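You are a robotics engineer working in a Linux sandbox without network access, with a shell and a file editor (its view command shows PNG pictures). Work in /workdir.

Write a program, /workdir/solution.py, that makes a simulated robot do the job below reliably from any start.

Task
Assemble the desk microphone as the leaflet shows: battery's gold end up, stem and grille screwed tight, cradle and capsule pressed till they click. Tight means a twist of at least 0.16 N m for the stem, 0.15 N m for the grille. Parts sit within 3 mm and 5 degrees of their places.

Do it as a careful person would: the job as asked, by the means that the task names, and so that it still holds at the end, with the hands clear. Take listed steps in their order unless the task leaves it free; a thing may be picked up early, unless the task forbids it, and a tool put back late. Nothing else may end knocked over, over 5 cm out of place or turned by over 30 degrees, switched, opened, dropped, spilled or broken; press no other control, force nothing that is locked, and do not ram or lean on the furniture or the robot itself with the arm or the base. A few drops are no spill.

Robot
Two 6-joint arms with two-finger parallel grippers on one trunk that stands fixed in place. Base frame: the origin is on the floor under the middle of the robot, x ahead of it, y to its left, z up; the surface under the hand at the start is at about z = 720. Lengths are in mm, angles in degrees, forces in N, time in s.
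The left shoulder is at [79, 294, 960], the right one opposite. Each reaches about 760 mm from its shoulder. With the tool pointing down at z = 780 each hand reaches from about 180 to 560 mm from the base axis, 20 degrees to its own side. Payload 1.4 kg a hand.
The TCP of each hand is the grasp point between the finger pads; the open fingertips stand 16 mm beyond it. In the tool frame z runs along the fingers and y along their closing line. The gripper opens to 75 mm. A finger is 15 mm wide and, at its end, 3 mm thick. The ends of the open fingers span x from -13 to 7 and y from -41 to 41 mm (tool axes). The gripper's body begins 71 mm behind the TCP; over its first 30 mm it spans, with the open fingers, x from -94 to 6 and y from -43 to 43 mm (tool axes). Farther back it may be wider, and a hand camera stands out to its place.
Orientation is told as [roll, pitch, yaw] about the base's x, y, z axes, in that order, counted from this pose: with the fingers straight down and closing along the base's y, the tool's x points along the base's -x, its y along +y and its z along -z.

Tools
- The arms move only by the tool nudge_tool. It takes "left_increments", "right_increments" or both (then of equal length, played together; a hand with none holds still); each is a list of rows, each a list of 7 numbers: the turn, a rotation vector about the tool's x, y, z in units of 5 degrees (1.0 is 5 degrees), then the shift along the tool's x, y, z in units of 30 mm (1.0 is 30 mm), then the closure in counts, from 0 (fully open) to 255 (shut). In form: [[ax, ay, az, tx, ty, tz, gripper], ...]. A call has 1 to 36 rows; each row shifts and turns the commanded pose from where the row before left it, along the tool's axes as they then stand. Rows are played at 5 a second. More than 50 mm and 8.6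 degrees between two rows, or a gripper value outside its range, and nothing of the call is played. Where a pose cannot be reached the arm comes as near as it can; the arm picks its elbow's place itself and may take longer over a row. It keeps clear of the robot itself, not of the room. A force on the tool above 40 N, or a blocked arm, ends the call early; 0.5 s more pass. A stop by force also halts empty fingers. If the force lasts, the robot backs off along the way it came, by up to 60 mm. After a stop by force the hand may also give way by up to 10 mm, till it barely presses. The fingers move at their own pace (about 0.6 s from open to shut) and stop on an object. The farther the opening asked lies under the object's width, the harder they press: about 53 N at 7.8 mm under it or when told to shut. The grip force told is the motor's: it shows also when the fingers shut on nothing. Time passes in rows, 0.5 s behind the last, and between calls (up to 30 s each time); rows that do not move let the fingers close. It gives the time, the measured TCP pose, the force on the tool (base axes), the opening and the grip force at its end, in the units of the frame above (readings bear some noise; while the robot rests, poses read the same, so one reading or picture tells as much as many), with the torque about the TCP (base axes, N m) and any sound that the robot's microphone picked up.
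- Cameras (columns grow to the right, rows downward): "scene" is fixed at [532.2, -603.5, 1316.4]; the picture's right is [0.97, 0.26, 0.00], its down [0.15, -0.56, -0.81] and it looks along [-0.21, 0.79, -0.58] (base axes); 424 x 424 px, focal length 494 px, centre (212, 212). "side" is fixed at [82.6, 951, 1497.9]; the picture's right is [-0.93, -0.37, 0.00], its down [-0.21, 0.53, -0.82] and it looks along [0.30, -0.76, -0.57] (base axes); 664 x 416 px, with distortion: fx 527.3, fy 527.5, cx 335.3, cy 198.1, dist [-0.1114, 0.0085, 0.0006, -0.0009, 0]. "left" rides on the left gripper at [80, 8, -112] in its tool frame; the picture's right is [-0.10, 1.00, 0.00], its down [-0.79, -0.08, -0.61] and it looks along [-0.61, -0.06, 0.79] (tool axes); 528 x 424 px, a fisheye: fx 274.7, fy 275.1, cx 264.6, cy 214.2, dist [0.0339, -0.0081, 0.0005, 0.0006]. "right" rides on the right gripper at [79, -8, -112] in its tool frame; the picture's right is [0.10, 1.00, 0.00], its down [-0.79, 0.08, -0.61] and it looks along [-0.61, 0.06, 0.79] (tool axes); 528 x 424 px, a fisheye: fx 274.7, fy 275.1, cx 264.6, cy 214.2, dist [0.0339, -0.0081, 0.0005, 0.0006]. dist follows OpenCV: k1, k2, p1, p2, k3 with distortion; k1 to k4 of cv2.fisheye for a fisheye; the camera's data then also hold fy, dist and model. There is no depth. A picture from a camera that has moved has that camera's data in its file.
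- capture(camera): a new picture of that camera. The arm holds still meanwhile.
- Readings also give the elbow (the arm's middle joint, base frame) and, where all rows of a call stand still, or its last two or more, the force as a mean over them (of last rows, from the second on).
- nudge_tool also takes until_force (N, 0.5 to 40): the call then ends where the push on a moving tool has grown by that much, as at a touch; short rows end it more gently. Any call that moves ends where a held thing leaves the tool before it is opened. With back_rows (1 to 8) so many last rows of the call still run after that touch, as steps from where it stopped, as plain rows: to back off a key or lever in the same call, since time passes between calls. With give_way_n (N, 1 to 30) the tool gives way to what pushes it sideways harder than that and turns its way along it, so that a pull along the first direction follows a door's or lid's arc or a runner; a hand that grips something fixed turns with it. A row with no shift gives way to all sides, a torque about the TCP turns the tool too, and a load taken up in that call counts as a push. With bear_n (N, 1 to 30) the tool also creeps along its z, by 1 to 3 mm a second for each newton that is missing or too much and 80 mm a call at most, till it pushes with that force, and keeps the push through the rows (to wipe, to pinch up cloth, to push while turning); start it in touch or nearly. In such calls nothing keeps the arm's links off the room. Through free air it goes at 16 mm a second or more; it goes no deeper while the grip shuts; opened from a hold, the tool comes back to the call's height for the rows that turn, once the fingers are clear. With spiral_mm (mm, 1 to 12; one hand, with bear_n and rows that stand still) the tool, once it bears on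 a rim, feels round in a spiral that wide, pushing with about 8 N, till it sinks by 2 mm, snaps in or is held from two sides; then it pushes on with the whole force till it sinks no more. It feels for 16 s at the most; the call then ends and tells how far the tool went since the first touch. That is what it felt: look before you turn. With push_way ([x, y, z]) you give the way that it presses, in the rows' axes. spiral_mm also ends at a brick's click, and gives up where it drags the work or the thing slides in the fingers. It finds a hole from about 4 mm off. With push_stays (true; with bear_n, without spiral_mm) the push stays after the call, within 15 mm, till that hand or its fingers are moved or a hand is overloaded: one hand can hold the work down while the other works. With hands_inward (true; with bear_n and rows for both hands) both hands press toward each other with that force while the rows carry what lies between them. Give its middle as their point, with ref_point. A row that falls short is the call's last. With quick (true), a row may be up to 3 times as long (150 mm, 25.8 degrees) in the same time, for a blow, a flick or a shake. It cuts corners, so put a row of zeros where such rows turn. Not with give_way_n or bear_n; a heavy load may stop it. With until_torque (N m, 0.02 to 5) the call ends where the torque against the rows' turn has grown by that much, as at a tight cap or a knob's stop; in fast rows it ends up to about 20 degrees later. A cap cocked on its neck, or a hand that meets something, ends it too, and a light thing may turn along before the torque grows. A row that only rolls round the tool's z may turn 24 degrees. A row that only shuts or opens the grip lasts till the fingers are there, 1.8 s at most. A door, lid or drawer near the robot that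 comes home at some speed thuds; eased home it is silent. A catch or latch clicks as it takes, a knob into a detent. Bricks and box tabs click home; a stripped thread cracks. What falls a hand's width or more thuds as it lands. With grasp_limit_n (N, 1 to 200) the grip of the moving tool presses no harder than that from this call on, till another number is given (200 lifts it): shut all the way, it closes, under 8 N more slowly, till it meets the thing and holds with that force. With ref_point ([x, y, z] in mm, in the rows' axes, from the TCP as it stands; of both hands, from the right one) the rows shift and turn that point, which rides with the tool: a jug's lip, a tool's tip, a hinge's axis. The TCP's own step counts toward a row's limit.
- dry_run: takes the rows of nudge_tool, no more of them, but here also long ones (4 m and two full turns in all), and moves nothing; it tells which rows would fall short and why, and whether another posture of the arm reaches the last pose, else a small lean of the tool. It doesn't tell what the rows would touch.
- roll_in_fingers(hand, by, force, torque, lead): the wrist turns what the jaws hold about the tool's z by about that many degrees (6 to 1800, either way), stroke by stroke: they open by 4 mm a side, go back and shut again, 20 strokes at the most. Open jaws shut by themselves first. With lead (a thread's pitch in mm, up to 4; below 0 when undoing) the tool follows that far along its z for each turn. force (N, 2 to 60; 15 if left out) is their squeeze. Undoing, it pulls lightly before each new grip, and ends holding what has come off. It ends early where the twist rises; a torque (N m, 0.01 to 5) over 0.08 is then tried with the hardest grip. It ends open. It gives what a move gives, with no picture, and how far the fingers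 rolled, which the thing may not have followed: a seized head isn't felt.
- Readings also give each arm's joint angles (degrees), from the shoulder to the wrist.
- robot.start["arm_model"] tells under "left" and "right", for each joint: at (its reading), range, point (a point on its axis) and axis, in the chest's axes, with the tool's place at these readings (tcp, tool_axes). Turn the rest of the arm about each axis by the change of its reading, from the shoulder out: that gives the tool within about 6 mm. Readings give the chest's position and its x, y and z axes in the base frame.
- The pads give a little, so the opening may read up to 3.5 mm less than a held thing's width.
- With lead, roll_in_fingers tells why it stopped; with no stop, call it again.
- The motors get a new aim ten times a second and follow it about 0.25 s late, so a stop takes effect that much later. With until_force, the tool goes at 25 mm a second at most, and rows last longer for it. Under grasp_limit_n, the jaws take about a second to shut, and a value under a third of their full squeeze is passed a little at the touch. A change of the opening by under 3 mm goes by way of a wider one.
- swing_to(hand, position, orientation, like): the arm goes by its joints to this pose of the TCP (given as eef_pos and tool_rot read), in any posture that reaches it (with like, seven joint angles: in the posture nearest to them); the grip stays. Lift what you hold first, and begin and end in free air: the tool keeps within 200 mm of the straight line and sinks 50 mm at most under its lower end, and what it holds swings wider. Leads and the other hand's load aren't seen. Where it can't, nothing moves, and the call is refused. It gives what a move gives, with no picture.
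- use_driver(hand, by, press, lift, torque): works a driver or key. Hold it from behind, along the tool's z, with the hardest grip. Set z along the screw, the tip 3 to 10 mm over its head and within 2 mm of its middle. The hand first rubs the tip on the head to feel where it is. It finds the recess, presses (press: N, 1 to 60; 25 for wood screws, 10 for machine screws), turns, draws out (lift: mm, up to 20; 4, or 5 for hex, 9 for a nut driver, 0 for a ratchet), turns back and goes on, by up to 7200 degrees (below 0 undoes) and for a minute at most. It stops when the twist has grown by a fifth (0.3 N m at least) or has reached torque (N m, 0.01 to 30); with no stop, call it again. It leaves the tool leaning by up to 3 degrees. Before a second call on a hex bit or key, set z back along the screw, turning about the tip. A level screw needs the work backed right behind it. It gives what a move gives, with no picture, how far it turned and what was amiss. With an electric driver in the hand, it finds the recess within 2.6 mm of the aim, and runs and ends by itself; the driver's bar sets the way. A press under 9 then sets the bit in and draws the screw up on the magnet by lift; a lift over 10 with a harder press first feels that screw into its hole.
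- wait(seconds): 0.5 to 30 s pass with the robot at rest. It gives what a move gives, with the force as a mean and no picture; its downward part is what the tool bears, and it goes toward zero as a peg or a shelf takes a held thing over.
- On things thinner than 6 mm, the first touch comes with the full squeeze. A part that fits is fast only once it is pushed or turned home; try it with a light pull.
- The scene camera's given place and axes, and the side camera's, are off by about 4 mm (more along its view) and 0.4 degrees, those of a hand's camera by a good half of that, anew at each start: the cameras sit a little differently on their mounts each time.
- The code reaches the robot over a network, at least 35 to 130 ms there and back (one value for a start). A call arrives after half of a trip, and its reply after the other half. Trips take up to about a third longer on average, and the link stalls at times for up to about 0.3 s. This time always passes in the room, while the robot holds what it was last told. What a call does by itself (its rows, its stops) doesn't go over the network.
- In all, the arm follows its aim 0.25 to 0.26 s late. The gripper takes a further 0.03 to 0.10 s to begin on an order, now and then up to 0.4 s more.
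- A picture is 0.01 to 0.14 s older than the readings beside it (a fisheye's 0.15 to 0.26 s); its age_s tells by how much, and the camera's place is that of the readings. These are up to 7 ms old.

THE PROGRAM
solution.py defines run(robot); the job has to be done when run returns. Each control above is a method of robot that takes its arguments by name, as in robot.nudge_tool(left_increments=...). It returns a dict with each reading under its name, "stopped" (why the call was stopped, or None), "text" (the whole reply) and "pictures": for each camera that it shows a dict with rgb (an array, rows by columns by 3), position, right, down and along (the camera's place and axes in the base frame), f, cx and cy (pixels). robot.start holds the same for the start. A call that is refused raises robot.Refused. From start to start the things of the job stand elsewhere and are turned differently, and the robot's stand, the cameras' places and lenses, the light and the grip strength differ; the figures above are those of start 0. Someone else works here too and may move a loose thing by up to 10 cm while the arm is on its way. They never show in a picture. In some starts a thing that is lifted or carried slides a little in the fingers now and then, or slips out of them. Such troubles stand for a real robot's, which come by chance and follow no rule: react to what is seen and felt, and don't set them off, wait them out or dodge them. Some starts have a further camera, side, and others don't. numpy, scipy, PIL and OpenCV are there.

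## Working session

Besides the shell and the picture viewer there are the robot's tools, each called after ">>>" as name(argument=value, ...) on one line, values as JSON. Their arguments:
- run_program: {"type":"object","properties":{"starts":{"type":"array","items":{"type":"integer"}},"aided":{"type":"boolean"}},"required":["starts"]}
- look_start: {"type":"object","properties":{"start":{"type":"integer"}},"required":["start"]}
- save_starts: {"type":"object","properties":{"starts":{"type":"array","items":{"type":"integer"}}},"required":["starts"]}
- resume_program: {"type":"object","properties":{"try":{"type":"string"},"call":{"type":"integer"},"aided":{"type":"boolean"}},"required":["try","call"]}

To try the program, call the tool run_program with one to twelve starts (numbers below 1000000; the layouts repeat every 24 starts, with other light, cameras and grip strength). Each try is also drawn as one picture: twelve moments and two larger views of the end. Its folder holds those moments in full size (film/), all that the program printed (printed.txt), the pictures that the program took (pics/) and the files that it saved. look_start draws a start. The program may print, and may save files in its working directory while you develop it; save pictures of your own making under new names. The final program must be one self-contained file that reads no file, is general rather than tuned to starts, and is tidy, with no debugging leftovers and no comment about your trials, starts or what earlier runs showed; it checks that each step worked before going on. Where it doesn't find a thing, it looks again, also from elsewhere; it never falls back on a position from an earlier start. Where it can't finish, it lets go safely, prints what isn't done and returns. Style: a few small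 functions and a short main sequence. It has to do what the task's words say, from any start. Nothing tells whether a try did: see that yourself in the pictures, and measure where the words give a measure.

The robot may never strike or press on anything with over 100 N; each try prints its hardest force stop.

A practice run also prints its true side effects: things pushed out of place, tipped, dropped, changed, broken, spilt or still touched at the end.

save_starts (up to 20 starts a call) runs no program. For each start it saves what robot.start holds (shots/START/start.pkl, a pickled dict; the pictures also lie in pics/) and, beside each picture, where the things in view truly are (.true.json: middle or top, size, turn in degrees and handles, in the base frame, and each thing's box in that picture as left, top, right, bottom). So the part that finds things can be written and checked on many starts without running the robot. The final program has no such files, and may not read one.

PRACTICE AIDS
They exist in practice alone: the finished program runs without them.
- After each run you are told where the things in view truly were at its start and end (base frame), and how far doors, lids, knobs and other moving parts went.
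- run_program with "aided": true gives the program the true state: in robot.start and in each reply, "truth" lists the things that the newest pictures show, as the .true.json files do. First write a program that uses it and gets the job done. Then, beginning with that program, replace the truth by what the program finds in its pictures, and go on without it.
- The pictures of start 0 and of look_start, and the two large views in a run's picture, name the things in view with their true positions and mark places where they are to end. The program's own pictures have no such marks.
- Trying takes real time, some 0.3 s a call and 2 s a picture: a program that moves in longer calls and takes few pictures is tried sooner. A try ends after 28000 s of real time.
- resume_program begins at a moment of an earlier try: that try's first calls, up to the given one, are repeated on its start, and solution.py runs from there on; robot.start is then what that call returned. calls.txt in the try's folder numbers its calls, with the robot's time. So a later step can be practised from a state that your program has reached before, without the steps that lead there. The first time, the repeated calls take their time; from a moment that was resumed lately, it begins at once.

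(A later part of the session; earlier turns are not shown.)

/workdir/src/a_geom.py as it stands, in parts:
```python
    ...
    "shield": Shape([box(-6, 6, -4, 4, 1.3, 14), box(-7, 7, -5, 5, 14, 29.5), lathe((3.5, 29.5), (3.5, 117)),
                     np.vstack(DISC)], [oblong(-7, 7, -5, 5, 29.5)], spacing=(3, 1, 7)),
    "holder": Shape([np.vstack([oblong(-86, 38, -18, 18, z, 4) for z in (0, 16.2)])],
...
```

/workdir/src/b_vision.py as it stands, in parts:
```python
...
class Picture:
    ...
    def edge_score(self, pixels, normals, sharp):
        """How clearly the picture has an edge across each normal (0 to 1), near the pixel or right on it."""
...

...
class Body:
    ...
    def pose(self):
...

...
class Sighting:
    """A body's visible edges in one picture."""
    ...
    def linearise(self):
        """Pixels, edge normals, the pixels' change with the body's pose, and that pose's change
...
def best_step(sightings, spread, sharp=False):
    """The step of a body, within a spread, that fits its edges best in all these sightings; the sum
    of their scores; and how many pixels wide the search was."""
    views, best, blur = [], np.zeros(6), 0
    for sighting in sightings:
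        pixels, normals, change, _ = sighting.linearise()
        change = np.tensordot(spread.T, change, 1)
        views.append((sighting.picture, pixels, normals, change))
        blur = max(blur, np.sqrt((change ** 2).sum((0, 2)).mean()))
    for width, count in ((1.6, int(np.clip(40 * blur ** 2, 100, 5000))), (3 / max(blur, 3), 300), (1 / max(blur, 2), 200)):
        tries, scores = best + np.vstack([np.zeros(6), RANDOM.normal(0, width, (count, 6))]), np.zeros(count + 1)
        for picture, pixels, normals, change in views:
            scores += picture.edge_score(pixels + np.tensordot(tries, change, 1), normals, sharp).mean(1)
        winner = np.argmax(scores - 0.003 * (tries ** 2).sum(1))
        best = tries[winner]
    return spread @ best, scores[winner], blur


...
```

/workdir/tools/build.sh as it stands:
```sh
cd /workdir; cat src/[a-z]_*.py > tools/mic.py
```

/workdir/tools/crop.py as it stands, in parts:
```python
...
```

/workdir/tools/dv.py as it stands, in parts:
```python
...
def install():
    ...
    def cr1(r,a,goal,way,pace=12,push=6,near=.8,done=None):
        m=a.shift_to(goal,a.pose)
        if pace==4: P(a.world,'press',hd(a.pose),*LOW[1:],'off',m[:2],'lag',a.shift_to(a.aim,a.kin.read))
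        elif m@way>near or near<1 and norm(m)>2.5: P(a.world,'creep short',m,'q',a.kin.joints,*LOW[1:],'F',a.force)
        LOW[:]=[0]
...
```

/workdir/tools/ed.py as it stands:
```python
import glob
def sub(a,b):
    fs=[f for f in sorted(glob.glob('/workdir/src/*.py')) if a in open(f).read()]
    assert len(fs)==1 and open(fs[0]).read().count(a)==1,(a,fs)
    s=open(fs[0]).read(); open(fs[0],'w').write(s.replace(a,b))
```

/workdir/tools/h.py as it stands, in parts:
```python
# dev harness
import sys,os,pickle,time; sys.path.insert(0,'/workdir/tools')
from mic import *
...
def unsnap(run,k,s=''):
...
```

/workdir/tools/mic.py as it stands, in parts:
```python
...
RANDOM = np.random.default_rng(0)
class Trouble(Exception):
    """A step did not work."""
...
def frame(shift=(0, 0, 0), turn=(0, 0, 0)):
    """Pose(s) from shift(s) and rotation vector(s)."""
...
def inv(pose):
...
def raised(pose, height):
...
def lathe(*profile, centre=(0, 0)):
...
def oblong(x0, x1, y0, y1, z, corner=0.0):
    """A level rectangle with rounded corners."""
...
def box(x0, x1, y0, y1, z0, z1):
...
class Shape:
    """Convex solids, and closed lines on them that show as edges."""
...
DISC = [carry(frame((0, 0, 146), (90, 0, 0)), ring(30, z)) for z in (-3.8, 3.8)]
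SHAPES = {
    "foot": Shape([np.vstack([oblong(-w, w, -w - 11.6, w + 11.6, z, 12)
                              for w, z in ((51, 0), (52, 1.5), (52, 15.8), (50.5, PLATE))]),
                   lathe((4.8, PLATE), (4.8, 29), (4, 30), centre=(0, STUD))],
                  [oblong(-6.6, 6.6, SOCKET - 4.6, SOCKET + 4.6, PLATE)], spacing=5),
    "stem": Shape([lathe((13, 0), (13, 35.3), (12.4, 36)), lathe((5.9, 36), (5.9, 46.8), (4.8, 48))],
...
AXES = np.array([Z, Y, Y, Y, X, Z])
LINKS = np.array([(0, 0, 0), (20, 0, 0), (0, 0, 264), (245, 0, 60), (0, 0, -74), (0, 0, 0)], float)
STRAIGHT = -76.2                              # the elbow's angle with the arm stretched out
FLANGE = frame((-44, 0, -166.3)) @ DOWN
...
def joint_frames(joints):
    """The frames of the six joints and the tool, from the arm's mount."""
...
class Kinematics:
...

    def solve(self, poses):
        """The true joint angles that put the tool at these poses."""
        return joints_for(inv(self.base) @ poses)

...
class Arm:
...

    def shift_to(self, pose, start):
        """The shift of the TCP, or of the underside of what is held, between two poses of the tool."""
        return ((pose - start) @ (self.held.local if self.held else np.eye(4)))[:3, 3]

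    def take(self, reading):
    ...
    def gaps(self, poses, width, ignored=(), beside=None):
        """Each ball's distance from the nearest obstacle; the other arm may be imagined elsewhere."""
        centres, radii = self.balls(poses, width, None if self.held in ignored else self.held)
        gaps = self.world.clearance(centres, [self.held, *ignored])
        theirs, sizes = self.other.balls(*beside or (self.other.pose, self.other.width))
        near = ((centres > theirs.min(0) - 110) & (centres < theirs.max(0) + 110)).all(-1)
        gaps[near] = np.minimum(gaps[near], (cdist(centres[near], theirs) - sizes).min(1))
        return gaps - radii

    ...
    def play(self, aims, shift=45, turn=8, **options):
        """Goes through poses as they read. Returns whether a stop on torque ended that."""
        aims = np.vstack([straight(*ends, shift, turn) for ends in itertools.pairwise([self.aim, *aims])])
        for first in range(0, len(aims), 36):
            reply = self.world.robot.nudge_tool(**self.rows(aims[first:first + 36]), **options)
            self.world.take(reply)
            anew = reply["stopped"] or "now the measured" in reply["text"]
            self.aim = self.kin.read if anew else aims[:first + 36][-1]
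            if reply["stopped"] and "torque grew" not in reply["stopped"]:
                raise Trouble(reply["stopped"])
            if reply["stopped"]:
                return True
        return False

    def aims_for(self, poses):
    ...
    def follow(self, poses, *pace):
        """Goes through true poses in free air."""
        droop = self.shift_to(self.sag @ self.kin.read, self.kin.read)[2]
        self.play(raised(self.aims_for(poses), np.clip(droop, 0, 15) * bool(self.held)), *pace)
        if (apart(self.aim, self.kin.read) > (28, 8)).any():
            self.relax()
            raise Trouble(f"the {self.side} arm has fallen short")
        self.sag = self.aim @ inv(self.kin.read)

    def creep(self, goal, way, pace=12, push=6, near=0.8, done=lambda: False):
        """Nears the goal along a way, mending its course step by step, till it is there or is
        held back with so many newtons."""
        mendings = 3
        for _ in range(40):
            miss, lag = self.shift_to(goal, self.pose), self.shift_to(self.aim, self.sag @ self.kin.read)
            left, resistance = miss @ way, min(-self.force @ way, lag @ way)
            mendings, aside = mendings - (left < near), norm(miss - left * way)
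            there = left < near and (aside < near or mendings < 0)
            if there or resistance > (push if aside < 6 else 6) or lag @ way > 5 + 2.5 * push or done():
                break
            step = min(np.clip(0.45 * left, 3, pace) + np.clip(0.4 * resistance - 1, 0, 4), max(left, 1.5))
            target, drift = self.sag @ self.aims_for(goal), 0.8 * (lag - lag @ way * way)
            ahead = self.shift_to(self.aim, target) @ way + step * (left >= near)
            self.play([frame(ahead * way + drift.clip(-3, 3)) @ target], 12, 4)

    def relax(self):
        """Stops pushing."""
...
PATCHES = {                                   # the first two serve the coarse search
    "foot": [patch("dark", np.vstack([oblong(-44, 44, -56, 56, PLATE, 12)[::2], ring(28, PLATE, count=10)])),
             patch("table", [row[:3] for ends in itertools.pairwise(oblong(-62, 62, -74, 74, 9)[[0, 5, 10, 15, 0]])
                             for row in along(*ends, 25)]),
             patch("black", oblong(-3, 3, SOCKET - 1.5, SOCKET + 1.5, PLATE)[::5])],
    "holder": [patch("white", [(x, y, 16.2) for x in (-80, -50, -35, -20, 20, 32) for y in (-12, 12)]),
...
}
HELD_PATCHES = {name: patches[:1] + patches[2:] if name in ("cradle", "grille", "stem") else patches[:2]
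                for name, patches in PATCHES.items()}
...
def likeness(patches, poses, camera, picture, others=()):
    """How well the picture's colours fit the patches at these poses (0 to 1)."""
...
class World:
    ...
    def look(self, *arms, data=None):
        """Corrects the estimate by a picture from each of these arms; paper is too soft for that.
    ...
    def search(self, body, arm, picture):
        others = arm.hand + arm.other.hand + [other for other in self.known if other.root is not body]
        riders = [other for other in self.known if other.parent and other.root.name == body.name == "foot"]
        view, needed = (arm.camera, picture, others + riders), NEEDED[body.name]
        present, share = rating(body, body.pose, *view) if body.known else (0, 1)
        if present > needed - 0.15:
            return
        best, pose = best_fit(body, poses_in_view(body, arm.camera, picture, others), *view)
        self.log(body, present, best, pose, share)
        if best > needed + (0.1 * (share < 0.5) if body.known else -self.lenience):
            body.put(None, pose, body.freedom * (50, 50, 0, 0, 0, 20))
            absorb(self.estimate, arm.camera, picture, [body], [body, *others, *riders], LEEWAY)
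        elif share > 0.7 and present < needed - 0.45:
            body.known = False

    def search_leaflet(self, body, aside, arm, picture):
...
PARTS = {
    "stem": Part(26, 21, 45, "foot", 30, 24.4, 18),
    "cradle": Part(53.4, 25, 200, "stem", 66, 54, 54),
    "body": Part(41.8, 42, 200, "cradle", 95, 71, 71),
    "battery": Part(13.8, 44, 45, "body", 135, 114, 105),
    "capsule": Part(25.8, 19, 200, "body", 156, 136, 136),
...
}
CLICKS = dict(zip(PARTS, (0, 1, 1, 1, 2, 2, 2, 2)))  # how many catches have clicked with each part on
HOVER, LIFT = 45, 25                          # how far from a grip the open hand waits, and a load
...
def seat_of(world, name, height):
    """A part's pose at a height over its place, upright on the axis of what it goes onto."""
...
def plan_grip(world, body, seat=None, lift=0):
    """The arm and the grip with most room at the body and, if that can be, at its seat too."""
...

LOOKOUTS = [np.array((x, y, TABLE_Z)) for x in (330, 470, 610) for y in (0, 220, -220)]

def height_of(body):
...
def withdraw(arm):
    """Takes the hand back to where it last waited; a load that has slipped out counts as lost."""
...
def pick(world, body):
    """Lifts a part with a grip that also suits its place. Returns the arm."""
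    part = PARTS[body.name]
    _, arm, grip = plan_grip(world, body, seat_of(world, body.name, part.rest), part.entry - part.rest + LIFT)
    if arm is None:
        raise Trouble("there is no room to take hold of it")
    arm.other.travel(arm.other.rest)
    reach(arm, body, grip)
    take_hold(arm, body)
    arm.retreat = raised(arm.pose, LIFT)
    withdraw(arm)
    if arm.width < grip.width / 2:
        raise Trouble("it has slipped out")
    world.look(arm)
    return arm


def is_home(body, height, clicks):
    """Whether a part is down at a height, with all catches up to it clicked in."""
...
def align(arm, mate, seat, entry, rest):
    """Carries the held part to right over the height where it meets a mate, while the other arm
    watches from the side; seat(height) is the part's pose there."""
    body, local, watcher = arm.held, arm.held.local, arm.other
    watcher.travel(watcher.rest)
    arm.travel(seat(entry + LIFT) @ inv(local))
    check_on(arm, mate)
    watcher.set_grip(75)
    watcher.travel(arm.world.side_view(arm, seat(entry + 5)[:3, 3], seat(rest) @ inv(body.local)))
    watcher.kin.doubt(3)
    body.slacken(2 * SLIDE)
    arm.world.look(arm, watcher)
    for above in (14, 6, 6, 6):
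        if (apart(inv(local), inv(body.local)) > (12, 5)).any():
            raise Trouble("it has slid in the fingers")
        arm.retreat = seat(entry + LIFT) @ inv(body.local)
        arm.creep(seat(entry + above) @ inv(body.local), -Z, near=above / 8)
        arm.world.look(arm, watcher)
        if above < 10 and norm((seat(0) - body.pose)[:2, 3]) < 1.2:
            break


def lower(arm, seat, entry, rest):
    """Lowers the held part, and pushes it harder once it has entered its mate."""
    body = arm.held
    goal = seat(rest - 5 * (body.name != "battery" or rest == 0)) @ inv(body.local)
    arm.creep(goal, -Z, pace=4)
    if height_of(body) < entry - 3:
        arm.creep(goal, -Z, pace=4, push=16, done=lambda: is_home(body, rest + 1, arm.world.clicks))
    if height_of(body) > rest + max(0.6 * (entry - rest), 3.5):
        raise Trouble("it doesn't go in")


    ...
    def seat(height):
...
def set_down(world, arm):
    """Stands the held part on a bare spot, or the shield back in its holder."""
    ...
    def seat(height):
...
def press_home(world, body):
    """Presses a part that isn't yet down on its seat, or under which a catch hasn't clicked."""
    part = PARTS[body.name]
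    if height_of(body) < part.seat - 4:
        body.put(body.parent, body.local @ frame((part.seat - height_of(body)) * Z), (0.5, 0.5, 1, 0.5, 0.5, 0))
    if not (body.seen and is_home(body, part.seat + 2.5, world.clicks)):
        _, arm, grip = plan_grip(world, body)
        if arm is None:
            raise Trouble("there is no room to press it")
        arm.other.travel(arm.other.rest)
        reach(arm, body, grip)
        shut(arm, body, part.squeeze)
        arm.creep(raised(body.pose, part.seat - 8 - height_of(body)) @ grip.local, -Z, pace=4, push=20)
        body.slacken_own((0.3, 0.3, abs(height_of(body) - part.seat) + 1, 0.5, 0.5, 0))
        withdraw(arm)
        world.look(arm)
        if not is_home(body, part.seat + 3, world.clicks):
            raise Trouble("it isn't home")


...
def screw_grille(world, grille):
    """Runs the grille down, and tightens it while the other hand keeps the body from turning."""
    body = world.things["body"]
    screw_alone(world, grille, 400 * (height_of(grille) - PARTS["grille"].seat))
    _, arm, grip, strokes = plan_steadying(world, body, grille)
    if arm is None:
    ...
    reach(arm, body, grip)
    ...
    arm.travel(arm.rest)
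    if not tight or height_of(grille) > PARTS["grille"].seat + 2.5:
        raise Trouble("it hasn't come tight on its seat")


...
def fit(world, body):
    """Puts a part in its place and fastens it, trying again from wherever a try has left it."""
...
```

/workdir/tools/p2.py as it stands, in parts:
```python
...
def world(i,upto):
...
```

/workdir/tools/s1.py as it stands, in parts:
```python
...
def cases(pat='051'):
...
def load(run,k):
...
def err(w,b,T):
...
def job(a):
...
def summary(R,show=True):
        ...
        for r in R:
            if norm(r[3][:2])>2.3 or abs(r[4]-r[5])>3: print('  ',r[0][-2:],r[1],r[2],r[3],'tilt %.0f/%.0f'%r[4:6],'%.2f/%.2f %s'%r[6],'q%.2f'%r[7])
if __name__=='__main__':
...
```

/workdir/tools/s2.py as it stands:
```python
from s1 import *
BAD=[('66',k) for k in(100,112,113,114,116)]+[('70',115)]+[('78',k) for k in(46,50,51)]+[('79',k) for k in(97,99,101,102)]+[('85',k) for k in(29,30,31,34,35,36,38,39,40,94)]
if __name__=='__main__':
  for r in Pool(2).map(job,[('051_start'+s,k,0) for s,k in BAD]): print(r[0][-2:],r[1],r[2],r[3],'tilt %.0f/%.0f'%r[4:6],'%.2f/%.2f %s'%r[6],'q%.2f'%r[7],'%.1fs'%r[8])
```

```bash
cd /workdir; cat > /tmp/e1.py <<'EOF'
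import sys; sys.path.insert(0,'/workdir/tools')
from ed import sub
sub('''STRAIGHT = -76.2 ''','''STIFFNESS = np.radians([75, 75, 75, 13, 9, 8]) * 1000  # N mm for each degree that a joint gives way
STRAIGHT = -76.2 ''')
sub('''    def solve(self, poses):
''','''    def bend(self, point, force):
        """The change of the motors' aim that makes the arm exert just this force at a point."""
        axes = (self.frames[:6, :3, :3] @ AXES[..., None])[..., 0]
        torques = (np.cross(point - self.frames[:6, :3, 3], force) * axes).sum(1)
        return frame(self.mount) @ joint_frames(self.joints + torques / STIFFNESS)[6] @ inv(self.read)

    def solve(self, poses):
''')
sub('''    def shift_to(self, pose, start):
        """The shift of the TCP, or of the underside of what is held, between two poses of the tool."""
        return ((pose - start) @ (self.held.local if self.held else np.eye(4)))[:3, 3]
''','''    def tip(self, pose):
        """Where the TCP, or the underside of what is held, is at a pose of the tool."""
        return (pose @ self.held.local if self.held else pose)[:3, 3]
''')
sub('''(cdist(centres[near], theirs) - sizes).min(1))''','''(cdist(centres[near], theirs) - sizes).min(1) - 10)''')
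sub('''            self.aim = self.kin.read if anew else aims[:first + 36][-1]
''','''            self.aim = self.kin.read if anew else aims[:first + 36][-1]
            if "out of reach" in reply["text"] and not anew:
                self.aim = self.sag @ self.kin.read
                raise Trouble(f"the {self.side} arm is kept from going there")
''')
sub('''        droop = self.shift_to(self.sag @ self.kin.read, self.kin.read)[2]
''','''        droop = (self.tip(self.sag @ self.kin.read) - self.tip(self.kin.read))[2]
''')
sub('''            miss, lag = self.shift_to(goal, self.pose), self.shift_to(self.aim, self.sag @ self.kin.read)
            left, resistance = miss @ way, min(-self.force @ way, lag @ way)
''','''            miss = self.tip(goal) - self.tip(self.pose)
            left, lag = miss @ way, (self.tip(self.aim) - self.tip(self.sag @ self.kin.read)) @ way
            resistance = min(-self.force @ way, lag)
''')
sub('''or lag @ way > 5 + 2.5 * push or done():''','''or lag > 6 + 4 * push or done():''')
sub('''            target, drift = self.sag @ self.aims_for(goal), 0.8 * (lag - lag @ way * way)
            ahead = self.shift_to(self.aim, target) @ way + step * (left >= near)
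            self.play([frame(ahead * way + drift.clip(-3, 3)) @ target], 12, 4)
''','''            bent = self.kin.bend(self.tip(self.pose), max(resistance, 0) * way) @ self.sag
            target = bent @ self.aims_for(frame(-left * way) @ goal)
            drift = 0.8 * (self.tip(self.aim) - self.tip(bent @ self.kin.read))
            ahead = (self.tip(self.aim) - self.tip(target)) @ way + step * (left >= near)
            self.play([frame(ahead * way + (drift - drift @ way * way).clip(-3, 3)) @ target], 12, 4)
''')
sub('''seat(entry + 5)[:3, 3], seat(rest) @ inv(body.local)))''','''seat(entry + 5)[:3, 3], seat(rest - 15) @ inv(body.local)))''')
sub('''    """Lowers the held part, and pushes it harder once it has entered its mate."""
    body = arm.held
    goal = seat(rest - 5 * (body.name != "battery" or rest == 0)) @ inv(body.local)
    arm.creep(goal, -Z, pace=4)
    if height_of(body) < entry - 3:
        arm.creep(goal, -Z, pace=4, push=16, done=lambda: is_home(body, rest + 1, arm.world.clicks))
    if height_of(body) > rest + max(0.6 * (entry - rest), 3.5):
        raise Trouble("it doesn't go in")
''','''    """Lowers the held part, feeling for its way in, and pushes it harder once it has entered."""
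    body, across = arm.held, arm.pose[:3, 1]
    for ahead, aside in PECKS:
        shift = frame(ahead * np.cross(across, Z) + aside * across)
        goal = shift @ seat(rest - 5 * (body.name != "battery" or rest == 0)) @ inv(body.local)
        if ahead or aside:
            arm.relax()
            arm.follow((shift @ seat(max(height_of(body), entry) + 8) @ inv(body.local))[None], 7, 5)
        arm.creep(goal, -Z, pace=4, push=4)
        if height_of(body) < rest + max(0.6 * (entry - rest), 3.5):
            return arm.creep(goal, -Z, pace=4, push=10, done=lambda: is_home(body, rest + 2, arm.world.clicks))
    raise Trouble("it doesn't go in")
''')
sub('''LOOKOUTS = [np''','''PECKS = [(0, 0), (-1.5, 0), (1.5, 0), (0, 1.5), (0, -1.5), (-3.5, 0), (3.5, 0)]  # ahead of the hand, and aside
LOOKOUTS = [np''')
sub('''pace=4, push=20)''','''pace=4, push=14)''')
sub('''    arm.retreat = raised(arm.pose, LIFT)
    withdraw(arm)
''','''    arm.retreat = raised(arm.pose, lift)
    withdraw(arm)
''')
sub('''    part = PARTS[body.name]
    _, arm, grip = plan_grip(world, body, seat_of(''','''    part = PARTS[body.name]
    lift = LIFT + (part.entry - part.rest) * (body.root is world.things["foot"])
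    _, arm, grip = plan_grip(world, body, seat_of(''')
sub('''        if not is_home(body, part.seat + 3, world.clicks):
''','''        if body.name == "sleeve" and world.clicks < CLICKS["capsule"]:
            set_down(world, pick(world, body))
            fit(world, world.things["capsule"])
            raise Trouble("the capsule under it had to be pressed again")
        if not is_home(body, part.seat + 3, world.clicks):
''')
sub('''    if not tight or height_of(grille) > PARTS["grille"].seat + 2.5:
        raise Trouble("it hasn't come tight on its seat")
''','''    if world.clicks < CLICKS["grille"]:
        press_home(world, grille)
    if not tight or height_of(grille) > PARTS["grille"].seat + 2.5:
        raise Trouble("it hasn't come tight on its seat")
''')
sub('''(0, 1, 1, 1, 2, 2, 2, 2)))''','''(0, 1, 1, 1, 2, 2, 2, 0)))''')
sub('''        elif share > 0.7 and present < needed - 0.45:
            body.known = False
''','''        elif share > 0.7 and present < needed - 0.45:
            body.known = body.seen and likeness(OWN_PATCHES[body.name], body.pose, *view) > 0.4
''')
sub('''    views, best, blur = [], np.zeros(6), 0
    for sighting in sightings:
        pixels, normals, change, _ = sighting.linearise()
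        change = np.tensordot(spread.T, change, 1)
        views.append((sighting.picture, pixels, normals, change))
        blur = max(blur, np.sqrt((change ** 2).sum((0, 2)).mean()))
    for width, count in ((1.6, int(np.clip(40 * blur ** 2, 100, 5000))), (3 / max(blur, 3), 300), (1 / max(blur, 2), 200)):
        tries, scores = best + np.vstack([np.zeros(6), RANDOM.normal(0, width, (count, 6))]), np.zeros(count + 1)
        for picture, pixels, normals, change in views:
            scores += picture.edge_score(pixels + np.tensordot(tries, change, 1), normals, sharp).mean(1)
        winner = np.argmax(scores - 0.003 * (tries ** 2).sum(1))
        best = tries[winner]
    return spread @ best, scores[winner], blur
''','''    views, best, blur, effect = [], np.zeros((1, 6)), 0, np.zeros((6, 6))
    for sighting in sightings:
        pixels, normals, change, _ = sighting.linearise()
        change = np.tensordot(spread.T, change, 1)
        views.append((sighting.picture, pixels, normals, change))
        blur = max(blur, np.sqrt((change ** 2).sum((0, 2)).mean()))
        effect += np.inner(*[(change * normals).sum(-1)] * 2) / len(pixels)
    for shift, count in ((1e3, int(np.clip(40 * blur ** 2, 100, 3000))), (1.5, 300), (0.7, 200), (0.3, 100)):
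        jumps = RANDOM.multivariate_normal(np.zeros(6), inv(effect / shift ** 2 + np.eye(6) / min(shift, 1.6) ** 2), count)
        tries = np.vstack([best, RANDOM.choice(best, count) + jumps])
        scores = np.zeros(len(tries))
        for picture, pixels, normals, change in views:
            scores += picture.edge_score(pixels + np.tensordot(tries, change, 1), normals, sharp).mean(1)
        order = np.argsort(0.003 * (tries ** 2).sum(1) - scores)
        best = tries[order[:count // 150 + 2]]
    return spread @ best[0], scores[order[0]], blur
''')
EOF
python3 /tmp/e1.py; sed -i 's/HELD_PATCHES/OWN_PATCHES/g' src/*.py; sed -i 's/a\.shift_to(goal,a\.pose)/a.tip(goal)-a.tip(a.pose)/; s/a\.shift_to(a\.aim,a\.kin\.read)/a.tip(a.aim)-a.tip(a.kin.read)/' tools/dv.py; sh tools/build.sh; grep -n shift_to src/*.py tools/dv.py; time tools/py tools/s2.py
cat > /tmp/t.py <<'EOF'
from h import *
for k in (92,94,96,98,101):
    w,arm,d,T=unsnap('051_start65',k);pic,S=w.look(arm,data=d);b=w.things['grille'];o=arm.hand+[x for x in w.known if x is not b]
    print(k,b.seen,likeness(OWN_PATCHES['grille'],b.pose,arm.camera,pic,o),[likeness([p],b.pose,arm.camera,pic,o).round(2) for p in PATCHES['grille']])
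EOF
cp /tmp/t.py tools/tt.py; tools/py tools/tt.py
```

```text
66 100 shield [ -0.4  -1.6 -14.2] tilt 10/1 1.74/1.87 True q0.29 1.6s
66 112 shield [ 0.4 -0.5 -0.5] tilt 5/6 1.53/1.88 True q0.41 1.6s
66 113 shield [0.8 4.9 1.1] tilt 0/5 1.91/1.94 False q0.09 1.5s
66 114 shield [0.1 5.4 1.5] tilt 1/5 1.98/1.97 False q0.09 1.5s
66 116 shield [0.3 6.2 0.4] tilt 2/2 1.68/1.72 False q0.18 1.4s
70 115 shield [-0.9  1.2 -0.3] tilt 2/3 1.99/2.06 False q0.30 1.1s
78 46 body [-0.1  0.4 -0.1] tilt 3/2 1.61/1.76 True q0.57 1.1s
78 50 body [-0.7  0.1  0.5] tilt 1/5 1.70/1.79 False q0.31 1.4s
78 51 body [-0.8 -0.1 -0.2] tilt 4/4 1.67/1.79 True q0.50 1.2s
79 97 shield [-0.8 -2.3 -0.5] tilt 3/0 1.76/1.77 False q0.35 1.4s
79 99 shield [-1.6 -2.1 -1.3] tilt 0/3 1.73/1.79 False q0.24 1.0s
79 101 shield [-0.5  4.5 -3.5] tilt 6/3 1.48/1.75 True q0.37 1.3s
79 102 shield [-0.  -0.1 -0.2] tilt 5/5 1.42/1.74 True q0.35 1.3s
85 29 cradle [-2.6  2.2  0.6] tilt 4/1 1.82/1.87 False q0.25 1.2s
85 30 cradle [-3.2  2.   0.6] tilt 0/5 1.79/1.85 False q0.17 0.9s
85 31 cradle [-3.   2.7  0. ] tilt 1/5 1.82/1.86 False q0.20 1.2s
85 34 cradle [-1.6  2.6 -0.2] tilt 0/5 1.58/1.99 True q0.25 1.1s
85 35 cradle [-1.1  0.5  0.2] tilt 0/5 1.73/2.01 True q0.34 1.0s
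85 36 cradle [-1.2  1.1 -0.2] tilt 0/5 1.71/1.96 True q0.37 1.0s
85 38 cradle [-1.7  1.8  0.3] tilt 1/4 1.72/2.09 True q0.43 1.2s
85 39 cradle [-2.6  2.6 -0. ] tilt 0/5 1.67/2.03 True q0.46 1.1s
85 40 cradle [-2.   1.5  0.6] tilt 1/6 1.71/2.09 True q0.49 0.9s
85 94 sleeve [ 0.  -0.4  1.4] tilt 0/0 1.90/1.95 False q-1.00 0.7s
92 True 0.31750733120251023 [np.float64(0.4), np.float64(0.14), np.float64(0.25)]
94 True 0.38686726844646635 [np.float64(0.63), np.float64(0.08), np.float64(0.24)]
96 True 0.42104954321514887 [np.float64(0.57), np.float64(0.09), np.float64(0.31)]
98 True 0.16890172147361848 [np.float64(0.14), np.float64(0.16), np.float64(0.21)]
101 True 0.36954155704992653 [np.float64(0.45), np.float64(0.07), np.float64(0.3)]
real	0m15.468s
user	0m26.260s
sys	0m2.252s
```

```bash
cd /workdir; tools/py tools/crop.py 051_start66 shield 113 113s 116 116s 100 100s
```

```text
(no output)
```

View /workdir/view/a.png

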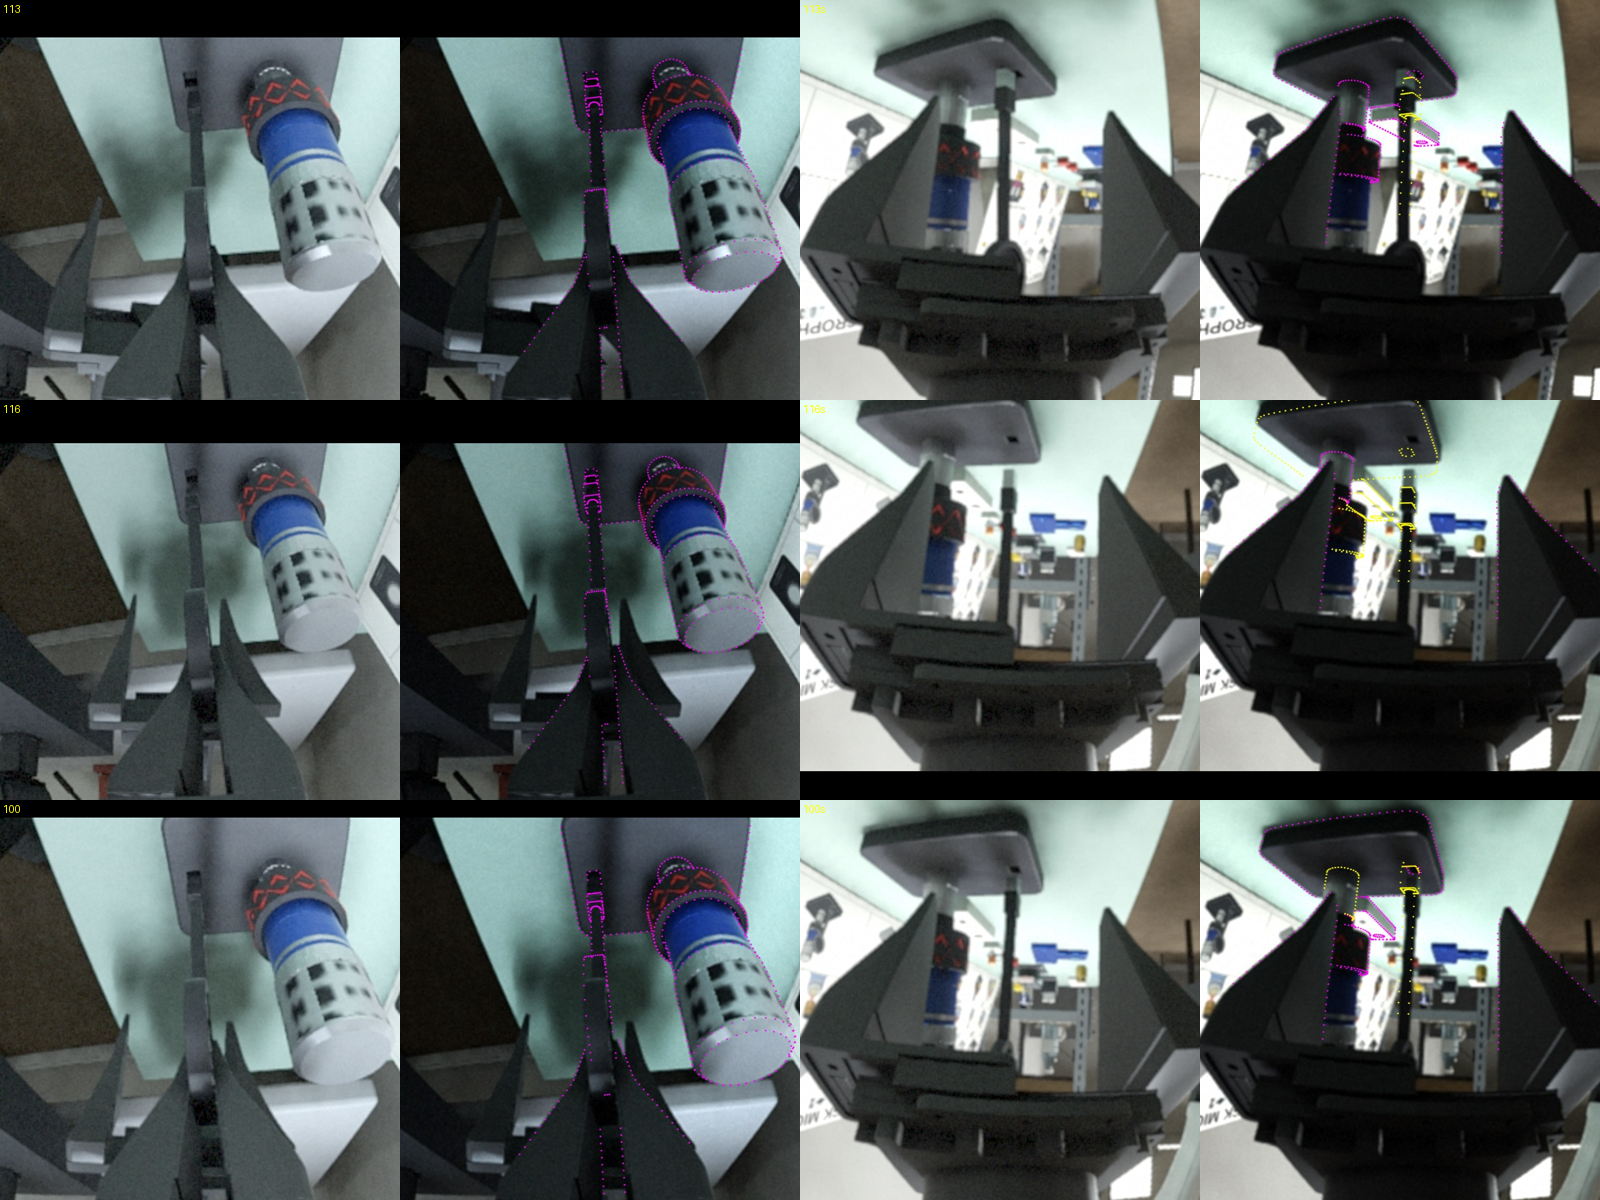

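```bash
cd /workdir; cat > /tmp/e2.py <<'EOF'
import sys; sys.path.insert(0,'/workdir/tools')
from ed import sub
sub('''body.known = body.seen and likeness(OWN_PATCHES[body.name], body.pose, *view) > 0.4''','''body.known = body.seen > 0.5''')
sub('''            body.seen = True
''','''            body.seen = sighting.quality
''')
sub('''seen = [body.seen for body in sightings if''','''seen = [body.seen > 0 for body in sightings if''')
sub('''    if arm.width < arm.grip.width / 2 and not body.seen:''','''    if arm.width < arm.grip.width / 2 and not (body.seen and body.parent):''')
EOF
python3 /tmp/e2.py; sh tools/build.sh
cat > tools/s3.py <<'EOF'
# variants on chosen parts:  s3.py parts pert step variant...
from s1 import *
import s1
def job2(a):
    return job(a)
if __name__=='__main__':
    parts=sys.argv[1].split(',');pert=float(sys.argv[2]);step=int(sys.argv[3])
    if not os.path.exists('/tmp/cases.pkl'):
        C=[]
        for c in cases():
            w,arm,side,T=load(*c)
            if arm.held is not None and err(w,arm.held,T)[3]<40: C.append((c,arm.held.name))
        pickle.dump(C,open('/tmp/cases.pkl','wb'))
    C=[c for c,n in pickle.load(open('/tmp/cases.pkl','rb')) if n in parts or parts==['all']][::step]
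    for v in sys.argv[4:] or ['']:
        show=v.endswith('#');exec(v);print('==',v)
        with Pool(2) as p: summary(p.map(job2,[(*c,pert) for c in C]),show)
EOF
cat >> tools/s1.py <<'EOF'
EOF
cat > /tmp/sh.py <<'EOF'
def shield(sp):
    s=Shape([box(-6, 6, -4, 4, 1.3, 14), box(-7, 7, -5, 5, 14, 29.5), lathe((3.5, 29.5), (3.5, 117)), np.vstack(DISC)], [oblong(-7, 7, -5, 5, 29.5)], spacing=sp)
    SHAPES['shield'].edges=s.edges
EOF
sed -i '/^def job2/r /dev/null' tools/s3.py; python3 - <<'EOF'
s=open('/workdir/tools/s3.py').read();s=s.replace('def job2',open('/tmp/sh.py').read()+'def job2',1);open('/workdir/tools/s3.py','w').write(s)
EOF
time tools/py tools/s3.py shield 0 1 "" "shield((3,1.5,2.5))#" "shield((3,3,2))"
```

```text
== 
shield   n 72 lat med 0.95 p90 3.88 max 8.5 >2:16 | z mean -1.1 sd 4.36 max 30.9 | tilt med 0.6 max 6.5 >2.5:8 | taken 11  q 0.40
time 1.24
== shield((3,1.5,2.5))#
shield   n 72 lat med 0.84 p90 2.10 max 6.7 >2:9 | z mean -0.7 sd 3.49 max 29.3 | tilt med 0.6 max 5.4 >2.5:7 | taken 7  q 0.45
time 1.35
   66 112 shield [ 0.8  6.6 -0. ] tilt 1/6 1.86/1.93 False q0.09
   66 113 shield [0.8 5.1 1.1] tilt 1/5 1.95/2.01 False q0.20
   66 117 shield [0.2 2.2 0. ] tilt 1/5 1.00/1.03 False q-1.00
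   66 118 shield [-0.   1.6 -0.2] tilt 1/4 1.00/1.01 False q-1.00
   79 97 shield [-1.3 -2.3 -2. ] tilt 3/0 1.73/1.80 False q0.26
   79 99 shield [-1.1 -2.2 -0.8] tilt 0/3 1.65/1.85 True q0.29
   79 101 shield [ 0.4  3.  -1.2] tilt 5/3 1.43/1.85 True q0.40
   79 104 shield [-0.   2.6 -2.2] tilt 2/1 1.86/1.87 False q0.37
== shield((3,3,2))
shield   n 72 lat med 0.85 p90 1.98 max 6.2 >2:7 | z mean -0.3 sd 0.84 max 2.7 | tilt med 0.6 max 5.0 >2.5:4 | taken 4  q 0.46
time 1.45
real	2m33.393s
user	4m36.204s
sys	0m13.684s
```

```bash
cd /workdir; sed -i 's/spacing=(3, 1, 7))/spacing=(3, 3, 2))/' src/a_geom.py; sh tools/build.sh; cat > tools/s4.py <<'EOF'
from s1 import *
def land(run,k):
    w,arm,side,T=load(run,k);b=arm.held;got=[]
    f=mic.follow_slide
    def g(arm,views):
        l0=b.local;rows=[]
        for rot in np.arange(-9,9.1,1):
            c=l0@frame([0,0,b.shape.height/2]);l=frame(c[:3,3])@frame(turn=rot*Y)@frame(-c[:3,3])@l0;b.local=l
            S=[Sighting(b,*v,w.in_sight) for v in views];G=np.mgrid[-7:7.1:.4,0:1,-7:7.1:.4].reshape(3,-1).T;st=np.c_[G@l[:3,:3],0*G];sc=[]
            for s in S:
                p,n,ch,_=s.linearise();sc.append(s.picture.edge_score(p+np.tensordot(st,ch,1),n,True).mean(1))
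            i=np.argmax(sum(sc));b.local=frame(G[i])@l;o=[x for x in w.in_sight if x is not b]
            col=[likeness(OWN_PATCHES[b.name],b.pose,*v,o) for v in views];e=err(w,b,T)
            print('  rot%3d'%rot,G[i][[0,2]],'edges',*['%.2f'%s[i] for s in sc],'sum %.2f'%sum(sc)[i],'col',*['%.2f'%c for c in col],'tot %.2f'%(sum(sc)[i]+sum(col)),e[0],'tilt %.0f/%.0f'%e[1:3],[len(s.points) for s in S])
        b.local=l0
    mic.follow_slide=g;print(run,k,b.name);w.look(arm,side);mic.follow_slide=f
for a in sys.argv[1:]: r,k=a.split(':');land('051_start'+r,int(k))
EOF
tools/py tools/s4.py 66:113 85:31 85:39 79:97
```

```text
051_start66 113 shield
  rot -9 [-1.4  2.2] edges 0.30 0.26 sum 0.57 col 0.64 0.68 tot 1.89 [ 1.   3.8 -1.3] tilt 9/5 [200, 153]
  rot -8 [0.6 2.2] edges 0.29 0.32 sum 0.61 col 0.66 0.66 tot 1.92 [ 1.   5.6 -2.2] tilt 8/5 [200, 152]
  rot -7 [-1.8  2.6] edges 0.31 0.34 sum 0.64 col 0.61 0.67 tot 1.93 [ 1.   3.2 -1.5] tilt 7/5 [200, 152]
  rot -6 [-2.2  3. ] edges 0.31 0.37 sum 0.67 col 0.63 0.68 tot 1.98 [ 1.   2.7 -1.6] tilt 6/5 [200, 152]
  rot -5 [-3.4  3.4] edges 0.30 0.34 sum 0.65 col 0.63 0.68 tot 1.96 [ 1.   1.5 -1.4] tilt 5/5 [201, 152]
  rot -4 [-3.8  3.8] edges 0.30 0.34 sum 0.64 col 0.65 0.67 tot 1.96 [ 1.   0.9 -1.6] tilt 4/5 [199, 152]
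  rot -3 [-3.4  3.4] edges 0.31 0.31 sum 0.62 col 0.61 0.63 tot 1.86 [ 1.   1.5 -1.4] tilt 3/5 [200, 152]
  rot -2 [-4.2  3.8] edges 0.28 0.28 sum 0.56 col 0.63 0.65 tot 1.84 [ 1.   0.6 -1.4] tilt 2/5 [199, 152]
  rot -1 [-5.4  5. ] edges 0.25 0.26 sum 0.51 col 0.66 0.61 tot 1.78 [ 1.  -1.1 -1.9] tilt 1/5 [200, 152]
  rot  0 [-7.  -6.6] edges 0.30 0.18 sum 0.48 col 0.68 0.71 tot 1.87 [1.  3.  9.1] tilt 0/5 [200, 152]
  rot  1 [-6.6 -6.6] edges 0.30 0.17 sum 0.47 col 0.70 0.64 tot 1.81 [1.  3.3 8.9] tilt 1/5 [200, 152]
  rot  2 [-7. -7.] edges 0.30 0.16 sum 0.46 col 0.69 0.60 tot 1.75 [1.  3.2 9.5] tilt 2/5 [200, 152]
  rot  3 [-7. -7.] edges 0.29 0.14 sum 0.43 col 0.68 0.60 tot 1.71 [1.  3.2 9.5] tilt 3/5 [201, 152]
  rot  4 [-7. -7.] edges 0.29 0.14 sum 0.43 col 0.67 0.58 tot 1.67 [1.  3.2 9.5] tilt 4/5 [200, 152]
  rot  5 [-6.2 -7. ] edges 0.29 0.14 sum 0.42 col 0.71 0.51 tot 1.65 [1.  3.9 9.1] tilt 5/5 [199, 152]
  rot  6 [-5.4 -7. ] edges 0.28 0.14 sum 0.42 col 0.72 0.45 tot 1.59 [1.  4.6 8.7] tilt 6/5 [199, 152]
  rot  7 [-6.6 -7. ] edges 0.28 0.15 sum 0.42 col 0.71 0.43 tot 1.56 [1.  3.5 9.3] tilt 7/5 [198, 152]
  rot  8 [-0.6 -0.2] edges 0.31 0.12 sum 0.43 col 0.70 0.51 tot 1.64 [1.  5.6 0.4] tilt 8/5 [197, 153]
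  rot  9 [-1.4  0.2] edges 0.30 0.14 sum 0.44 col 0.69 0.51 tot 1.64 [1.  4.7 0.5] tilt 9/5 [196, 153]
051_start85 31 cradle
  rot -9 [-1.4  3. ] edges 0.16 0.31 sum 0.47 col 0.70 0.66 tot 1.82 [-1.  -0.  -0.9] tilt 9/5 [160, 120]
  rot -8 [-1.8  3.8] edges 0.21 0.28 sum 0.49 col 0.71 0.72 tot 1.92 [-0.5 -0.7 -1.1] tilt 8/5 [160, 121]
  rot -7 [-1.8  3.8] edges 0.20 0.32 sum 0.52 col 0.69 0.74 tot 1.95 [-0.5 -0.7 -1.1] tilt 7/5 [159, 122]
  rot -6 [-2.2  3.4] edges 0.22 0.34 sum 0.55 col 0.65 0.72 tot 1.92 [-0.5 -0.7 -0.5] tilt 6/5 [159, 122]
  rot -5 [-2.2  3. ] edges 0.25 0.35 sum 0.60 col 0.59 0.70 tot 1.90 [-0.7 -0.4 -0.2] tilt 5/5 [160, 122]
  rot -4 [-2.2  2.6] edges 0.28 0.37 sum 0.64 col 0.56 0.70 tot 1.91 [-0.9 -0.2  0. ] tilt 4/5 [161, 122]
  rot -3 [-2.6  2.6] edges 0.29 0.33 sum 0.62 col 0.49 0.70 tot 1.82 [-0.8 -0.4  0.3] tilt 3/5 [161, 126]
  rot -2 [-2.6  1.8] edges 0.27 0.35 sum 0.62 col 0.41 0.70 tot 1.72 [-1.1  0.1  0.8] tilt 2/5 [161, 125]
  rot -1 [-2.6  2.2] edges 0.24 0.33 sum 0.58 col 0.37 0.73 tot 1.68 [-1.  -0.1  0.6] tilt 1/5 [161, 125]
  rot  0 [-2.6  3. ] edges 0.29 0.29 sum 0.58 col 0.34 0.75 tot 1.67 [-0.6 -0.6  0.1] tilt 0/5 [161, 124]
  rot  1 [-2.6  2.6] edges 0.23 0.29 sum 0.52 col 0.33 0.76 tot 1.60 [-0.8 -0.4  0.3] tilt 1/5 [143, 124]
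  rot  2 [-1.8  1.8] edges 0.22 0.27 sum 0.49 col 0.35 0.80 tot 1.64 [-1.4  0.5  0.2] tilt 2/5 [124, 124]
  rot  3 [-2.6  3.4] edges 0.23 0.23 sum 0.46 col 0.35 0.70 tot 1.51 [-0.4 -0.9 -0.2] tilt 3/5 [121, 124]
  rot  4 [-2.2  3.4] edges 0.24 0.22 sum 0.45 col 0.36 0.72 tot 1.54 [-0.5 -0.7 -0.5] tilt 4/5 [120, 127]
  rot  5 [-1.8  3.4] edges 0.24 0.19 sum 0.43 col 0.36 0.74 tot 1.53 [-0.7 -0.5 -0.8] tilt 5/5 [118, 127]
  rot  6 [-1.8  6.2] edges 0.26 0.17 sum 0.43 col 0.34 0.68 tot 1.44 [ 0.6 -2.2 -2.6] tilt 6/5 [116, 126]
  rot  7 [-1.4  4.2] edges 0.24 0.19 sum 0.43 col 0.35 0.64 tot 1.41 [-0.5 -0.8 -1.6] tilt 7/5 [117, 126]
  rot  8 [-1.4  4.6] edges 0.22 0.18 sum 0.41 col 0.35 0.65 tot 1.41 [-0.3 -1.  -1.9] tilt 8/5 [116, 126]
  rot  9 [-1.8  5.8] edges 0.22 0.16 sum 0.38 col 0.35 0.67 tot 1.39 [ 0.4 -1.9 -2.3] tilt 9/5 [113, 127]
051_start85 39 cradle
  rot -9 [-3.8  2.6] edges 0.14 0.39 sum 0.54 col 0.54 0.74 tot 1.82 [-0.7 -1.4  1.4] tilt 9/5 [157, 144]
  rot -8 [-0.6  2.2] edges 0.16 0.38 sum 0.55 col 0.69 0.77 tot 2.00 [-1.7  0.7 -0.8] tilt 8/5 [157, 143]
  rot -7 [-0.2  1.8] edges 0.19 0.36 sum 0.55 col 0.69 0.77 tot 2.00 [-1.9  1.2 -0.9] tilt 7/5 [157, 143]
  rot -6 [-2.2  3. ] edges 0.18 0.38 sum 0.57 col 0.60 0.79 tot 1.95 [-1.  -0.8 -0.1] tilt 6/5 [157, 141]
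  rot -5 [-2.6  3. ] edges 0.22 0.36 sum 0.58 col 0.56 0.81 tot 1.95 [-0.9 -1.   0.2] tilt 5/5 [158, 138]
  rot -4 [-2.2  2.6] edges 0.24 0.37 sum 0.61 col 0.52 0.81 tot 1.94 [-1.1 -0.5  0.2] tilt 4/5 [159, 138]
  rot -3 [-1.8  2.2] edges 0.23 0.35 sum 0.58 col 0.47 0.80 tot 1.84 [-1.4 -0.   0.1] tilt 3/5 [159, 138]
  rot -2 [-1.8  1.4] edges 0.25 0.32 sum 0.57 col 0.47 0.76 tot 1.80 [-1.6  0.6  0.6] tilt 2/5 [159, 138]
  rot -1 [-1.   0.6] edges 0.26 0.30 sum 0.56 col 0.42 0.74 tot 1.72 [-2.1  1.6  0.5] tilt 1/5 [159, 138]
  rot  0 [-0.2  0.6] edges 0.27 0.29 sum 0.57 col 0.38 0.74 tot 1.70 [-2.4  2.  -0.1] tilt 0/5 [159, 138]
  rot  1 [0.2 0.2] edges 0.25 0.26 sum 0.51 col 0.37 0.75 tot 1.63 [-2.6  2.5 -0.2] tilt 1/5 [145, 138]
  rot  2 [1.  0.2] edges 0.25 0.24 sum 0.49 col 0.38 0.77 tot 1.64 [-2.8  3.  -0.8] tilt 2/5 [125, 137]
  rot  3 [-0.6  2.6] edges 0.24 0.23 sum 0.47 col 0.38 0.80 tot 1.65 [-1.5  0.4 -1.1] tilt 3/5 [122, 137]
  rot  4 [0.6 1.8] edges 0.24 0.21 sum 0.45 col 0.37 0.77 tot 1.59 [-2.2  1.6 -1.5] tilt 4/5 [119, 139]
  rot  5 [1.4 1.4] edges 0.23 0.21 sum 0.44 col 0.37 0.77 tot 1.58 [-2.5  2.4 -1.9] tilt 5/5 [117, 139]
  rot  6 [ 6.6 -1. ] edges 0.22 0.22 sum 0.44 col 0.44 0.76 tot 1.63 [-4.8  7.  -4.4] tilt 6/5 [115, 139]
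  rot  7 [ 7.  -0.6] edges 0.21 0.21 sum 0.42 col 0.45 0.75 tot 1.62 [-4.7  6.9 -5. ] tilt 7/5 [116, 141]
  rot  8 [ 7.  -0.2] edges 0.20 0.21 sum 0.41 col 0.44 0.75 tot 1.61 [-4.6  6.6 -5.2] tilt 8/5 [115, 141]
  rot  9 [5.8 1.8] edges 0.20 0.19 sum 0.39 col 0.44 0.80 tot 1.62 [-3.6  4.6 -5.6] tilt 9/5 [113, 141]
051_start79 97 shield
  rot -9 [-7. -5.] edges 0.39 0.15 sum 0.54 col 0.30 0.41 tot 1.24 [ 1.8  8.9 -0.2] tilt 9/0 [47, 160]
  rot -8 [-7.  -4.2] edges 0.47 0.14 sum 0.61 col 0.30 0.44 tot 1.35 [ 1.7  8.6 -0.9] tilt 8/0 [46, 160]
  rot -7 [-6.2 -4.6] edges 0.50 0.14 sum 0.64 col 0.30 0.48 tot 1.42 [ 1.6  8.1 -0.2] tilt 7/0 [45, 160]
  rot -6 [-5.8 -2.2] edges 0.49 0.11 sum 0.60 col 0.30 0.49 tot 1.39 [ 1.3  6.7 -2.2] tilt 6/0 [45, 160]
  rot -5 [-4.6 -3. ] edges 0.51 0.09 sum 0.59 col 0.30 0.53 tot 1.42 [ 1.1  6.  -0.9] tilt 5/0 [44, 160]
  rot -4 [2.2 1.8] edges 0.28 0.35 sum 0.63 col 0.30 0.62 tot 1.55 [-0.9 -1.9 -2.3] tilt 4/0 [44, 160]
  rot -3 [2.2 1.4] edges 0.25 0.39 sum 0.64 col 0.30 0.63 tot 1.57 [-0.9 -1.8 -2. ] tilt 3/0 [46, 159]
  rot -2 [-1.8  0.2] edges 0.46 0.23 sum 0.69 col 0.30 0.62 tot 1.61 [ 0.1  2.2 -2.6] tilt 2/0 [47, 159]
  rot -1 [-1.   0.2] edges 0.45 0.32 sum 0.77 col 0.33 0.66 tot 1.76 [-0.   1.5 -2.3] tilt 1/0 [49, 159]
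  rot  0 [ 0.2 -0.6] edges 0.46 0.36 sum 0.82 col 0.37 0.66 tot 1.85 [-0.2  0.8 -1. ] tilt 0/0 [49, 159]
  rot  1 [ 1.  -0.2] edges 0.44 0.31 sum 0.74 col 0.43 0.64 tot 1.81 [-0.5 -0.1 -1.1] tilt 1/0 [52, 159]
  rot  2 [ 1.8 -0.2] edges 0.42 0.26 sum 0.68 col 0.45 0.64 tot 1.78 [-0.6 -0.8 -0.7] tilt 2/0 [54, 159]
  rot  3 [ 3.  -0.2] edges 0.41 0.21 sum 0.62 col 0.49 0.58 tot 1.70 [-0.9 -1.8 -0.2] tilt 3/0 [56, 159]
  rot  4 [ 4.2 -0.2] edges 0.41 0.17 sum 0.58 col 0.53 0.51 tot 1.62 [-1.2 -2.9  0.3] tilt 4/0 [58, 159]
  rot  5 [ 3.4 -1. ] edges 0.30 0.20 sum 0.50 col 0.54 0.55 tot 1.59 [-0.9 -1.8  0.7] tilt 5/0 [61, 160]
  rot  6 [ 6.6 -0.6] edges 0.36 0.10 sum 0.45 col 0.57 0.43 tot 1.45 [-1.7 -4.8  1.7] tilt 6/0 [64, 161]
  rot  7 [-6.2 -2.6] edges 0.14 0.26 sum 0.40 col 0.46 0.62 tot 1.48 [ 1.4  7.2 -2. ] tilt 7/0 [67, 161]
  rot  8 [-6.6 -3. ] edges 0.12 0.25 sum 0.37 col 0.47 0.60 tot 1.43 [ 1.5  7.8 -1.8] tilt 8/0 [71, 161]
  rot  9 [-7. -3.] edges 0.13 0.24 sum 0.37 col 0.51 0.61 tot 1.49 [ 1.6  8.1 -2. ] tilt 9/0 [75, 161]
```

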